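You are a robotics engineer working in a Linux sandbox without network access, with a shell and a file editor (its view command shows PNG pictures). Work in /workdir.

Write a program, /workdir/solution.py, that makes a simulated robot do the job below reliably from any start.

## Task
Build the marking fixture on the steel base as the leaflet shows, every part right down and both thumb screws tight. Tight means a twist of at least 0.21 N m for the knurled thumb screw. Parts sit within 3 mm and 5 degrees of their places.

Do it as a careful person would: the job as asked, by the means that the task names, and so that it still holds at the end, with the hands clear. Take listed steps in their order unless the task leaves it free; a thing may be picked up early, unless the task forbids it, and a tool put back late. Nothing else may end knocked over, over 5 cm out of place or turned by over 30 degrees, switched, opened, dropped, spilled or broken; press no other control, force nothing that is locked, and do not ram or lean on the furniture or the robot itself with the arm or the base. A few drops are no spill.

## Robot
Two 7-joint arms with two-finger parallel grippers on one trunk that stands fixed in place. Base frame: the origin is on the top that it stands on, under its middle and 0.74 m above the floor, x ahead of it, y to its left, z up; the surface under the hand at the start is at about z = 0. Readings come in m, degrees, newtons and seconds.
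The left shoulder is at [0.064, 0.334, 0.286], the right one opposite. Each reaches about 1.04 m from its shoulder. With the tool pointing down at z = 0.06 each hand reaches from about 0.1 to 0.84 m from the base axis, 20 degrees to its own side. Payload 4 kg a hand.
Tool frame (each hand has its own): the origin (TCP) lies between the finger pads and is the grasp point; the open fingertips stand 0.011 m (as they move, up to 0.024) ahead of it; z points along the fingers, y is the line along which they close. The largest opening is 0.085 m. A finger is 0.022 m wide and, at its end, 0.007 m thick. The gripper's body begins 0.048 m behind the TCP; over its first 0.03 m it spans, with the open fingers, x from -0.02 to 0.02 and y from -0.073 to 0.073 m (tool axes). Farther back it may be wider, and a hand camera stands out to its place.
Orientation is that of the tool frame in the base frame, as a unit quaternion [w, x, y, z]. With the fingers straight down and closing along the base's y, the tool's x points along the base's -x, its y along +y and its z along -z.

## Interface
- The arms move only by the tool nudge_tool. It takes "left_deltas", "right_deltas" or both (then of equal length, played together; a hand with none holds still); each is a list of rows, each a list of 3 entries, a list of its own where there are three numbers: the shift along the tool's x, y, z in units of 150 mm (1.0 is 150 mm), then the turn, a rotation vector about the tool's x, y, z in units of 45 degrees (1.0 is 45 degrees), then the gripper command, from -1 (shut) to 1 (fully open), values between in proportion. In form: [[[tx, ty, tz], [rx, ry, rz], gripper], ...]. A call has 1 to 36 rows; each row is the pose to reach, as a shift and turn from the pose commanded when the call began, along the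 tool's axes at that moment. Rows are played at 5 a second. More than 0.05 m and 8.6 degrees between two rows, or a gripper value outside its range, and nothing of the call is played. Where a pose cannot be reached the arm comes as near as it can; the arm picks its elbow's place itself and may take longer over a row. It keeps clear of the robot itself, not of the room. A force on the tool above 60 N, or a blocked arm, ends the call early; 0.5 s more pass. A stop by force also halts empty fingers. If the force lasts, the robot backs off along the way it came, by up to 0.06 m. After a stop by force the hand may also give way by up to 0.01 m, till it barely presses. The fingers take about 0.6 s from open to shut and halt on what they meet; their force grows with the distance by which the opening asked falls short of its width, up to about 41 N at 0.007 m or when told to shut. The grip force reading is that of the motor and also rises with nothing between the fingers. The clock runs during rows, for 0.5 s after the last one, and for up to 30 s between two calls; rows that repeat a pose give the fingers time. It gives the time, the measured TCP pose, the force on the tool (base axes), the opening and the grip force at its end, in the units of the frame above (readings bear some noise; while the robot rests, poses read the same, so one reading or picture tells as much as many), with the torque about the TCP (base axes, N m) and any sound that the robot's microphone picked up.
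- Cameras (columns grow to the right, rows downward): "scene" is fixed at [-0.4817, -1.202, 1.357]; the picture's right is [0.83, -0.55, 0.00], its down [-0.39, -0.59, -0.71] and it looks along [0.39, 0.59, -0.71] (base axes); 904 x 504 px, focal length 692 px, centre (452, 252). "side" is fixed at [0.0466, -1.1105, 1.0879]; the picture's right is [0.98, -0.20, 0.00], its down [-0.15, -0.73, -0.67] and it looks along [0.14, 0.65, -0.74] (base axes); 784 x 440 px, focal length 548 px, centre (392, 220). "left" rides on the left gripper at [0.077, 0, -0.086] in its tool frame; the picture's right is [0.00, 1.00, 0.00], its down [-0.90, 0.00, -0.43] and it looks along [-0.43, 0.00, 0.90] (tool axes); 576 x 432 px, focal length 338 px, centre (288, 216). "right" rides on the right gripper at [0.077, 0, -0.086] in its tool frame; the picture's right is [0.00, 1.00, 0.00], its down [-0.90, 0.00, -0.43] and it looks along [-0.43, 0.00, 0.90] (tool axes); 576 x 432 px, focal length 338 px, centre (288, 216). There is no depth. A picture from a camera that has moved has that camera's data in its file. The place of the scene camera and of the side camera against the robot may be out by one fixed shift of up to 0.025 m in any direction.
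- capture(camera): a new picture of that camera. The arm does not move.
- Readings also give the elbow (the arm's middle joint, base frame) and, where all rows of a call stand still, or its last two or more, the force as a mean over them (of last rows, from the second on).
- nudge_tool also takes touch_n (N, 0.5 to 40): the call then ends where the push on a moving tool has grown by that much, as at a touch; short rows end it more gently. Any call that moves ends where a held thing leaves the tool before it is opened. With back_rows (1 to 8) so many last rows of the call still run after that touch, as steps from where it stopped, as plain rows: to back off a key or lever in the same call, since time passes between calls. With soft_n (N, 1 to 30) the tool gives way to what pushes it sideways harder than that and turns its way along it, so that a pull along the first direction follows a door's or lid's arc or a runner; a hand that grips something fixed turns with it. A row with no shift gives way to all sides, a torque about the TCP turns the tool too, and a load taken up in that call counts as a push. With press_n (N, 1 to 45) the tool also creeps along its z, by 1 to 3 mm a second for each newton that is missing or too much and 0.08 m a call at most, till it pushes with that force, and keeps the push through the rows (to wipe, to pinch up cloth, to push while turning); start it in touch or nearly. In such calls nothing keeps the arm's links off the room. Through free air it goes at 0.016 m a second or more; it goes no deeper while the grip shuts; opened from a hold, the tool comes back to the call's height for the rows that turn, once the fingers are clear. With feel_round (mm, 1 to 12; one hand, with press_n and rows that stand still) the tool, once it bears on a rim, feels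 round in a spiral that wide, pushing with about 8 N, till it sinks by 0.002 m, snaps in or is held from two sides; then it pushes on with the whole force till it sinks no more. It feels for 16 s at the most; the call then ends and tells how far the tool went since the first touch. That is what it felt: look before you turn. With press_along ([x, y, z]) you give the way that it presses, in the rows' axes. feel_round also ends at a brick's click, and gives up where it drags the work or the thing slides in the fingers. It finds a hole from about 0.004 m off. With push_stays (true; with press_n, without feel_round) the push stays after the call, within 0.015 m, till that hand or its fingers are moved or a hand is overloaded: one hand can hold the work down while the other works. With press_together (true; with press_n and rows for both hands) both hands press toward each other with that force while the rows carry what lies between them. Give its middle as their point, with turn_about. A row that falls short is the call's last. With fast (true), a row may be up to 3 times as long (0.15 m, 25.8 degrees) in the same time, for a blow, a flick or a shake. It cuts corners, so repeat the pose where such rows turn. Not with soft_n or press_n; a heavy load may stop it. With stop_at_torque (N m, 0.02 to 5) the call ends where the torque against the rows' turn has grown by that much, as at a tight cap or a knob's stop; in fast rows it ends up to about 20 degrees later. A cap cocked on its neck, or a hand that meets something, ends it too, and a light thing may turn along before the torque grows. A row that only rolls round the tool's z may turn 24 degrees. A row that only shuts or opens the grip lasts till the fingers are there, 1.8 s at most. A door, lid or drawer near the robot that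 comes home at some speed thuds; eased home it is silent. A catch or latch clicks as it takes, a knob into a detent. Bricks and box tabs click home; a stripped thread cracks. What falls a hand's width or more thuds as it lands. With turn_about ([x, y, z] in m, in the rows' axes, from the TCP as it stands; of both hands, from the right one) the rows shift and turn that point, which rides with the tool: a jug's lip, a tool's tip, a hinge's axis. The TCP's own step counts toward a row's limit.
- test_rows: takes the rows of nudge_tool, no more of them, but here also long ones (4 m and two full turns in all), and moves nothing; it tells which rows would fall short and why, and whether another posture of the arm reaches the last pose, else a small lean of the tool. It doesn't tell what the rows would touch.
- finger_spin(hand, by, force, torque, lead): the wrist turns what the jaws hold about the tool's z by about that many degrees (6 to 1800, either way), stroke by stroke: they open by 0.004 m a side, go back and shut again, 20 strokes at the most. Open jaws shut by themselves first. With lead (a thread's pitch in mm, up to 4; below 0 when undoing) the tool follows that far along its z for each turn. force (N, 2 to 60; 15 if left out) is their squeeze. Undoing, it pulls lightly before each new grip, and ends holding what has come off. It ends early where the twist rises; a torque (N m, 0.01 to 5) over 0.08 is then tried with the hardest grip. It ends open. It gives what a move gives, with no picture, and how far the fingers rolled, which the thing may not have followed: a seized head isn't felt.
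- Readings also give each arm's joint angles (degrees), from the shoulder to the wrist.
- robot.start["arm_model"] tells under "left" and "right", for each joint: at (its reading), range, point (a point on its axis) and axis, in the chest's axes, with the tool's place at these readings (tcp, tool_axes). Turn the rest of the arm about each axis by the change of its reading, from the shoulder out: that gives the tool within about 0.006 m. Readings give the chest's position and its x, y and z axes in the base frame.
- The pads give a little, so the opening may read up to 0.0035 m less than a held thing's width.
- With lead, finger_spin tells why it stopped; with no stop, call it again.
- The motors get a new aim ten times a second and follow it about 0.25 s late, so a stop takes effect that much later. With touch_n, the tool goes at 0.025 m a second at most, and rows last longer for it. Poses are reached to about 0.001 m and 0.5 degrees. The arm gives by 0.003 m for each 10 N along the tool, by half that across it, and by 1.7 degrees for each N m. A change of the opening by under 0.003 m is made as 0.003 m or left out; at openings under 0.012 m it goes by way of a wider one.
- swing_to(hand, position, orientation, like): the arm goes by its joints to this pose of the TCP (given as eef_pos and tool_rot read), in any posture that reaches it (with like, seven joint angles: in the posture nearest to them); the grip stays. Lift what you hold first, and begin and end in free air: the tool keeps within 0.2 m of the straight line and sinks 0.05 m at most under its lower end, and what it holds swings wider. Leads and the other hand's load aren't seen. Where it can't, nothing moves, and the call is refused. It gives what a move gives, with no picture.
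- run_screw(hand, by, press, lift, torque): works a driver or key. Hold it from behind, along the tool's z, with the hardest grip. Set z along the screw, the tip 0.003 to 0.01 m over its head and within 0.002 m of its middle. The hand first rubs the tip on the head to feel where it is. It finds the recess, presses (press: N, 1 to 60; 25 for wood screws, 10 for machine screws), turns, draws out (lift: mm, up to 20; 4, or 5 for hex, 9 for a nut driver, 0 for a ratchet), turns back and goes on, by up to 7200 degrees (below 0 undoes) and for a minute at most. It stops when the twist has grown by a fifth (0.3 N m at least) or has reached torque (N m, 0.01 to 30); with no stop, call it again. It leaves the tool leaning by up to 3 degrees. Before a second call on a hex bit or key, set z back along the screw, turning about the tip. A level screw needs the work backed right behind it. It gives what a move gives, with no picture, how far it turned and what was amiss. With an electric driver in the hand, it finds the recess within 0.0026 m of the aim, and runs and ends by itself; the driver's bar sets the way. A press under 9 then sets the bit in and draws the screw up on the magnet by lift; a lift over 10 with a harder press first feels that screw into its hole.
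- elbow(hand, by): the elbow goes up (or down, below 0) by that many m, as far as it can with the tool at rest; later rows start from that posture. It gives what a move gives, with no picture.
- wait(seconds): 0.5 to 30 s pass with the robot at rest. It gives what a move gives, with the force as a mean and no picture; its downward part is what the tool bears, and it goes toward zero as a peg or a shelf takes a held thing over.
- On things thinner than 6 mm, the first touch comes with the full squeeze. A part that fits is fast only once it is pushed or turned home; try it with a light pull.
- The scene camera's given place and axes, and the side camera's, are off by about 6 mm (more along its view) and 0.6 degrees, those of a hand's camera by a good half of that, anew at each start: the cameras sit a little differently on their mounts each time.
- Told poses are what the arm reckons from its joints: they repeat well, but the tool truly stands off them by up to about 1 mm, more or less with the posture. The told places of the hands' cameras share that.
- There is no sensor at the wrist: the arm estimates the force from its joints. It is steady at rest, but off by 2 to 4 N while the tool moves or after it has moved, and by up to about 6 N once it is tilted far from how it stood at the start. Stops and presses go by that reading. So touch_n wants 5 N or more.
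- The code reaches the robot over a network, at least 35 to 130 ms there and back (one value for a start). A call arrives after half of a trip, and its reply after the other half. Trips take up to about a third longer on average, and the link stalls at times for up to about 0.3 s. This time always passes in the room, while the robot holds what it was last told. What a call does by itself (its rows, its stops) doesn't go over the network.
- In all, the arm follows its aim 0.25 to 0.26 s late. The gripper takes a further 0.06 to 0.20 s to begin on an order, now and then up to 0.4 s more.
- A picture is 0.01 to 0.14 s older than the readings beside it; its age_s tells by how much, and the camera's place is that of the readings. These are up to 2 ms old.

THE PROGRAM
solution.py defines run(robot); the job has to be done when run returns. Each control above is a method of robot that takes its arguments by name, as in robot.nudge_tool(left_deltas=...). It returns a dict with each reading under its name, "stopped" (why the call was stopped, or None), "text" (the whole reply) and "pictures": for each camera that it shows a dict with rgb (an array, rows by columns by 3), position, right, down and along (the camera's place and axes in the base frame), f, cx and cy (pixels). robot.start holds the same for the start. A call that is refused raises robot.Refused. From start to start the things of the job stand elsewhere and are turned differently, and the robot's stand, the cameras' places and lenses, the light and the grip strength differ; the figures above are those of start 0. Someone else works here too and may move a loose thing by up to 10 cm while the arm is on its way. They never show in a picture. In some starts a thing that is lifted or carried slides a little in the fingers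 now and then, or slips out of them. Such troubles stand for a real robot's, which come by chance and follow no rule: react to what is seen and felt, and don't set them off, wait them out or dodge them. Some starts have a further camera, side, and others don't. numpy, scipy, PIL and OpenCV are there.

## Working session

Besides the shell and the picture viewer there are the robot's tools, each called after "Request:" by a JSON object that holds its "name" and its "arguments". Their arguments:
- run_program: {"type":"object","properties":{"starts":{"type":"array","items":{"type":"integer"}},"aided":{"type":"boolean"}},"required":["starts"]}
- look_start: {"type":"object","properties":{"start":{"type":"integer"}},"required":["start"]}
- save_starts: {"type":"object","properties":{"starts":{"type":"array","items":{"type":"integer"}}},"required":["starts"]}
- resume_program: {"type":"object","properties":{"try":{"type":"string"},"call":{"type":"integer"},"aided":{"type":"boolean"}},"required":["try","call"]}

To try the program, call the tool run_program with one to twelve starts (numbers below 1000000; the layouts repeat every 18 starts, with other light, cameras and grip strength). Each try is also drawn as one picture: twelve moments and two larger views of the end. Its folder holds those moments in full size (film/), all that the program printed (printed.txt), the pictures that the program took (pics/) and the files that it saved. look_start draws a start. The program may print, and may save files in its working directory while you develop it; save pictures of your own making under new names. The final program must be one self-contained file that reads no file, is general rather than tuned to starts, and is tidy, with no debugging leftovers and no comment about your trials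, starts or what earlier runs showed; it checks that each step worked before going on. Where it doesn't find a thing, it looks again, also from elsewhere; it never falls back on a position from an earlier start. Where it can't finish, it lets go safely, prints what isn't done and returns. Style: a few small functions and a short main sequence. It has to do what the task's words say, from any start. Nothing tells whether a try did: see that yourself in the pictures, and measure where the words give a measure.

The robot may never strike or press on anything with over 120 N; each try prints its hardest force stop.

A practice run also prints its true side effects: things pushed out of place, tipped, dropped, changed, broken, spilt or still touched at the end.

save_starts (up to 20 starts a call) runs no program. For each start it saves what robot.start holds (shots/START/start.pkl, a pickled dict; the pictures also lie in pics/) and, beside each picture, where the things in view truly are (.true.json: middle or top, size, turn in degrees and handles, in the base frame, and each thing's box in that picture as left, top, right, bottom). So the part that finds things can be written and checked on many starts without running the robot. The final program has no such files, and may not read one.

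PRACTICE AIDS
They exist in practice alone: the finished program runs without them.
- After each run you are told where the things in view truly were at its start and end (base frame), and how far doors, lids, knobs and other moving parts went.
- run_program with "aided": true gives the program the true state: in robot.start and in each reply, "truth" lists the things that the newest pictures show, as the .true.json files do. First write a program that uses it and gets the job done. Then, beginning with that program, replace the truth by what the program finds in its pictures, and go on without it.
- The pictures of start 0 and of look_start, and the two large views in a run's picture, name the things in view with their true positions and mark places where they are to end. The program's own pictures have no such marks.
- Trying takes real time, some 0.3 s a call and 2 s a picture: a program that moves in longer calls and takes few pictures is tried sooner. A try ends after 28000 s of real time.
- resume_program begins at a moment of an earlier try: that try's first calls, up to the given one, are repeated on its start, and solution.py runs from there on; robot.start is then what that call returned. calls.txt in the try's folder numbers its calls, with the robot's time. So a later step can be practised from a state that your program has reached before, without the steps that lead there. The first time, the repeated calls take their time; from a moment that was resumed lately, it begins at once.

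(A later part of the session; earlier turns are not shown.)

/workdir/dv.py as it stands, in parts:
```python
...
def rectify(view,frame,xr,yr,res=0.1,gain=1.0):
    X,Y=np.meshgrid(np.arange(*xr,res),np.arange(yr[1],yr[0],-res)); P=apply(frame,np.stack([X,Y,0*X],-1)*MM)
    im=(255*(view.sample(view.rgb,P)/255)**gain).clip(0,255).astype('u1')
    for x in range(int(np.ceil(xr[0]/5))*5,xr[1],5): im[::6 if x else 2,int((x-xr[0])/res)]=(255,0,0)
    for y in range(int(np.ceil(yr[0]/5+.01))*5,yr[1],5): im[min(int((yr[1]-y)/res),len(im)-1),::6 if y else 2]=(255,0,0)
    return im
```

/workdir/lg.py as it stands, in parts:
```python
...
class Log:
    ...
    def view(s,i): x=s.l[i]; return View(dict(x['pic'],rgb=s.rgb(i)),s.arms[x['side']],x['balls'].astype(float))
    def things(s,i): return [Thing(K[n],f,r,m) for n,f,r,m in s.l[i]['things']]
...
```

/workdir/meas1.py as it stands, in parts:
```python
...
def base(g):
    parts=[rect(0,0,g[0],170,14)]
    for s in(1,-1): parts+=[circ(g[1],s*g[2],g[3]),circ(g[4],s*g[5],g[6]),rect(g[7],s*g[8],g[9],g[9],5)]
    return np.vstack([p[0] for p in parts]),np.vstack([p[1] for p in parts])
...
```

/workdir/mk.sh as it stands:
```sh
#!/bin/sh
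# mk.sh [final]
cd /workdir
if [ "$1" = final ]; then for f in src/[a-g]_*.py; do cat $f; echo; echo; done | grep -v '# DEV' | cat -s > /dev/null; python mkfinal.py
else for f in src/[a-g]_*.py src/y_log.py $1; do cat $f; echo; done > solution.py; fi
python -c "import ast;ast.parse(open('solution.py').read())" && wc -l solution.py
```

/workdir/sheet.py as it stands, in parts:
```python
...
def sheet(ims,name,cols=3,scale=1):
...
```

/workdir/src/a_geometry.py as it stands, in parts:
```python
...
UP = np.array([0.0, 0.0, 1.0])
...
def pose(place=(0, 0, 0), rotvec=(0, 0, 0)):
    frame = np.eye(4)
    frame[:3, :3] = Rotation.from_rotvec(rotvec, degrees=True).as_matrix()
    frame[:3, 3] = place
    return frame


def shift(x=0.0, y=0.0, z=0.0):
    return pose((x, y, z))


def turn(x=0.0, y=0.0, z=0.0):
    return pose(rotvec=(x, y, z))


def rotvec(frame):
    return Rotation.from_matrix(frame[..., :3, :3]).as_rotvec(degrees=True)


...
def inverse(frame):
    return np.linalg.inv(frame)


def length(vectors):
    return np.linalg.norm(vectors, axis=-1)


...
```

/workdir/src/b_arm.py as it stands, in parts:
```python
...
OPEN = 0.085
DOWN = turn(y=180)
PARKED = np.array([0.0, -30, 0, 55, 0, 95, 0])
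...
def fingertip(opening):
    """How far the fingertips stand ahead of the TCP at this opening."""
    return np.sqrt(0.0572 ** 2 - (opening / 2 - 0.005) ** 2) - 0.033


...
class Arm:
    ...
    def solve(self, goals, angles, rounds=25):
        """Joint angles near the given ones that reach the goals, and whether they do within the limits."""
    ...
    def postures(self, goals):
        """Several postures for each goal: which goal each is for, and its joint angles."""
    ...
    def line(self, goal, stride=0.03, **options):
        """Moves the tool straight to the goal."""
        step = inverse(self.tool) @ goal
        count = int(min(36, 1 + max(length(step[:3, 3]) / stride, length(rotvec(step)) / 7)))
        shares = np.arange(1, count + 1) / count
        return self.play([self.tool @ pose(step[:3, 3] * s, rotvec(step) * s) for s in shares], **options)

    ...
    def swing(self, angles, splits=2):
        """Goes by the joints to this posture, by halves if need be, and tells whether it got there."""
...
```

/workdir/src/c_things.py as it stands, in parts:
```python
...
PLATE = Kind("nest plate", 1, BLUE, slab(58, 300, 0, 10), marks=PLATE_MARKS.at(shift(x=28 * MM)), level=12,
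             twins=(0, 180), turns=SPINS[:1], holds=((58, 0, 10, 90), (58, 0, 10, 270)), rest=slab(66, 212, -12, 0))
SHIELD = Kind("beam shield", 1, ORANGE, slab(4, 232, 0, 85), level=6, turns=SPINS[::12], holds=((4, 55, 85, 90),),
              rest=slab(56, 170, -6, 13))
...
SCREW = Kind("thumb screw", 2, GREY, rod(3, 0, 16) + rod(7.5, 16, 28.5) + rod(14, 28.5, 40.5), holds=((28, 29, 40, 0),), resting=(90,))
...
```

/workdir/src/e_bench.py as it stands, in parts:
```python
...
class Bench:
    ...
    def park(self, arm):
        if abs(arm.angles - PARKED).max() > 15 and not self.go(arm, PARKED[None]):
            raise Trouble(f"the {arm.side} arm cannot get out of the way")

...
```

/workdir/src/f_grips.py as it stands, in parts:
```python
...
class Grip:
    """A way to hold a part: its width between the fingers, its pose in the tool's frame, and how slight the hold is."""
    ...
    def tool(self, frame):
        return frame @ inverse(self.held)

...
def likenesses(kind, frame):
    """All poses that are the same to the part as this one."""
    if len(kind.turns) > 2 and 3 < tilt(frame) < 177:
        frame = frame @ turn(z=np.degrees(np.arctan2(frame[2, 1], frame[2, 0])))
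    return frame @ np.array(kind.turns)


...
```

View /workdir/runs/019_start0/film.png

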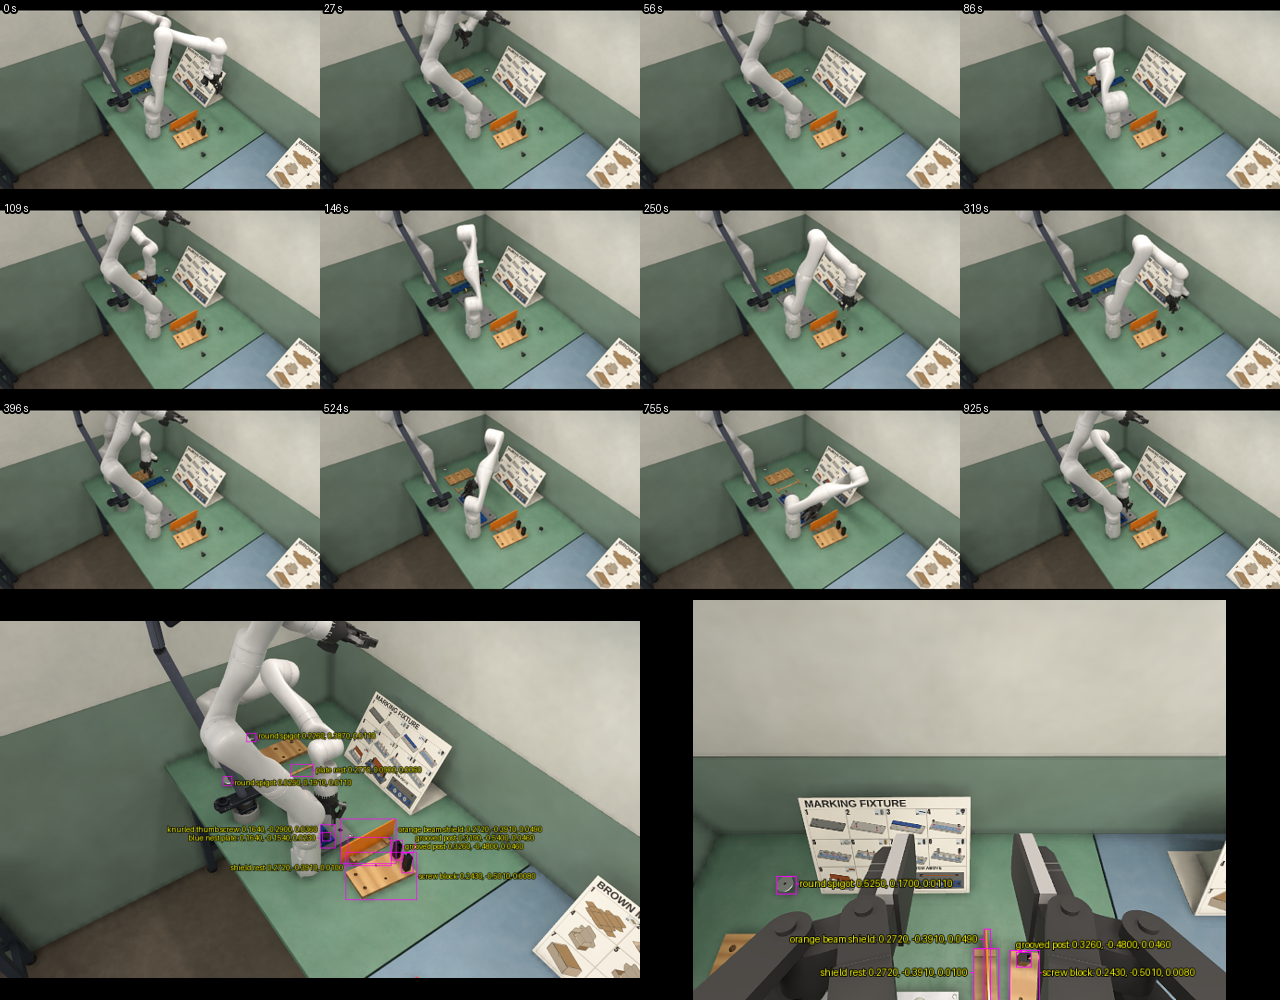

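```bash
cd /workdir && cat > x6.py <<'E'
def go(b):
    L,R=b.arms; P=builtins.print
    screw=[t for t in b.things if t.kind is SCREW][-1]
    b.park(R)
    grip = Grip(SCREW, 0.028, inverse(shift(z=0.027) @ DOWN @ shift(z=-fingertip(0.028))))
    frames, room = likenesses(SCREW, screw.frame), b.room(screw)
    tools=grip.tool(frames)
    L.grip(0.036)
    which,ang=L.postures(tools[13:14]); i=abs(ang[:,2]).argmin()
    up=L.solve(shift(z=0.12)@tools[13][None],ang[i][None])[0][0]
    b.go(L,up[None],least=-0.01); P(L.angles)
    def ok(goal):
        s=inverse(L.tool)@goal
        try: t=b.robot.test_rows(left_deltas=[[(s[:3,3]/0.15).tolist(),(rotvec(s)/45).tolist(),2*0.036/OPEN-1]])['text']
        except b.robot.Refused as e: return 'R'
        return '#' if 'every row' in t else ('.' if 'no clear' in t else 'o')
    def scan(tag):
        for lean in (0,3,6,12):
            about=pose(screw.frame[:3,3]+0.035*UP)
            P(tag,lean,''.join(ok(about@turn(x=-lean*0.36,y=lean*0.93)@inverse(about)@tools[13]@turn(z=a)) for a in range(-120,121,10)))
    scan('park')
    L.line(shift(0.1,0.2,0.1)@L.tool)
    for j1 in (60,-60):
        p=PARKED.copy(); p[0]=j1; p[1]=-10; p[3]=20; p[5]=30
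        back=L.tool; R.swing(p); P(R.angles)
        L.line(shift(-0.1,-0.2,-0.1)@back); scan(j1); L.line(back)
E
python mkr.py 018_start0 -1 x6.py
```

```text
1259 solution.py
```

Request:
{"name": "resume_program", "arguments": {"try": "018_start0", "call": 240}}

```text
start 0: the program ran to its end; ended at 812 s after 315 calls; force stops 0; side effects: none; picture: runs/020_start0/film.png
truly, at the start (base frame, m): blue nest plate middle [0.277, 0.09, 0.017], turned 0.0 degrees; dowel pin middle [0.377, -0.485, 0.015], turned 65.0 degrees; grooved post middle [0.326, -0.48, 0.046], turned -97.0 degrees; dowel pin middle [0.411, -0.445, 0.015], turned 156.0 degrees; grooved post middle [0.319, -0.54, 0.046], turned 83.0 degrees; round spigot middle [0.525, 0.17, 0.011], turned 135.0 degrees; brass stop pin middle [0.233, 0.045, 0.016], turned 46.0 degrees; round spigot middle [0.025, 0.191, 0.011], turned 48.0 degrees; brass stop pin middle [0.396, 0.002, 0.019], turned -173.0 degrees; round spigot middle [0.226, 0.387, 0.011], turned 27.0 degrees; orange beam shield middle [0.272, -0.391, 0.049], turned -90.0 degrees; knurled thumb screw middle [0.445, -0.578, 0.014], turned -154.0 degrees; knurled thumb screw middle [0.223, -0.646, 0.014], turned 79.0 degrees; plate rest middle [0.277, 0.09, 0.006], turned -90.0 degrees; fixture leaflet middle [0.598, -0.145, 0.133], turned -90.0 degrees; shield rest middle [0.272, -0.391, 0.01], turned -90.0 degrees
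truly, at the end (base frame, m): blue nest plate middle [0.164, -0.154, 0.023], turned -90.0 degrees; grooved post middle [0.326, -0.48, 0.046], turned -97.0 degrees; grooved post middle [0.319, -0.54, 0.046], turned 83.0 degrees; round spigot middle [0.525, 0.17, 0.011], turned 135.0 degrees; round spigot middle [0.025, 0.191, 0.011], turned 48.0 degrees; brass stop pin middle [0.396, 0.002, 0.019], turned -173.0 degrees; round spigot middle [0.226, 0.387, 0.011], turned 27.0 degrees; orange beam shield middle [0.272, -0.391, 0.049], turned -90.0 degrees; knurled thumb screw middle [0.164, -0.29, 0.038], turned 0.0 degrees; knurled thumb screw middle [0.164, -0.02, 0.032], turned 67.0 degrees
[ 59.8  29.9  -0.5  52.2  -0.2  83.1 -71.5]
park 0 ......###..##.###........
park 3 ......############......#
park 6 .....##############....##
park 12 #########################
[ 58.2 -10.    0.5  20.1  -3.4  29.9   1. ]
60 0 ......###..#..###........
60 3 ......############......#
60 6 .....#############.....##
60 12 #########################
[-58.   -9.9  -0.2  19.7   2.7  30.1  -0.8]
-60 0 ......#######.###........
-60 3 .....#############.......
-60 6 o....##############....##
-60 12 #########################
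END [t812 v0 cpu1] []
```

```bash
cd /workdir && export OMP_NUM_THREADS=1 && python - <<'E'
from lg import *
L=Log('018_start2'); ims=[]
def best(p,rng,n=2):
    sc=[]
    for i in rng:
        x=L.l[i]['pic']; d=p-np.array(x['position']); sc.append((d@np.array(x['along'])/length(d)-1.0*length(d),i))
    return [i for s,i in sorted(sc)[::-1][:n]]
pl=[t for t in L.things(36) if t.kind is PLATE][0].frame; pl=[t for t in L.things(37) if t.kind is PLATE][0].frame
sh=[t for t in L.things(110) if t.kind is SHIELD][0].frame
for i in best(pl[:3,3],range(41,113),2): ims.append(rectify(L.view(i),pl@turn(z=90),(-120,120),(-45,45),0.25))
for i in (107,108,109): ims.append(rectify(L.view(i),sh@turn(z=90),(-120,120),(-45,45),0.25))
ims.append(rectify(L.view(15),L.arms['left'].base@shift(0.05,0,0.018)@turn(z=90),(-180,60),(-45,45),0.25))
sheet(ims,'t',2,0.8)
E
```

```text
(no output)
```

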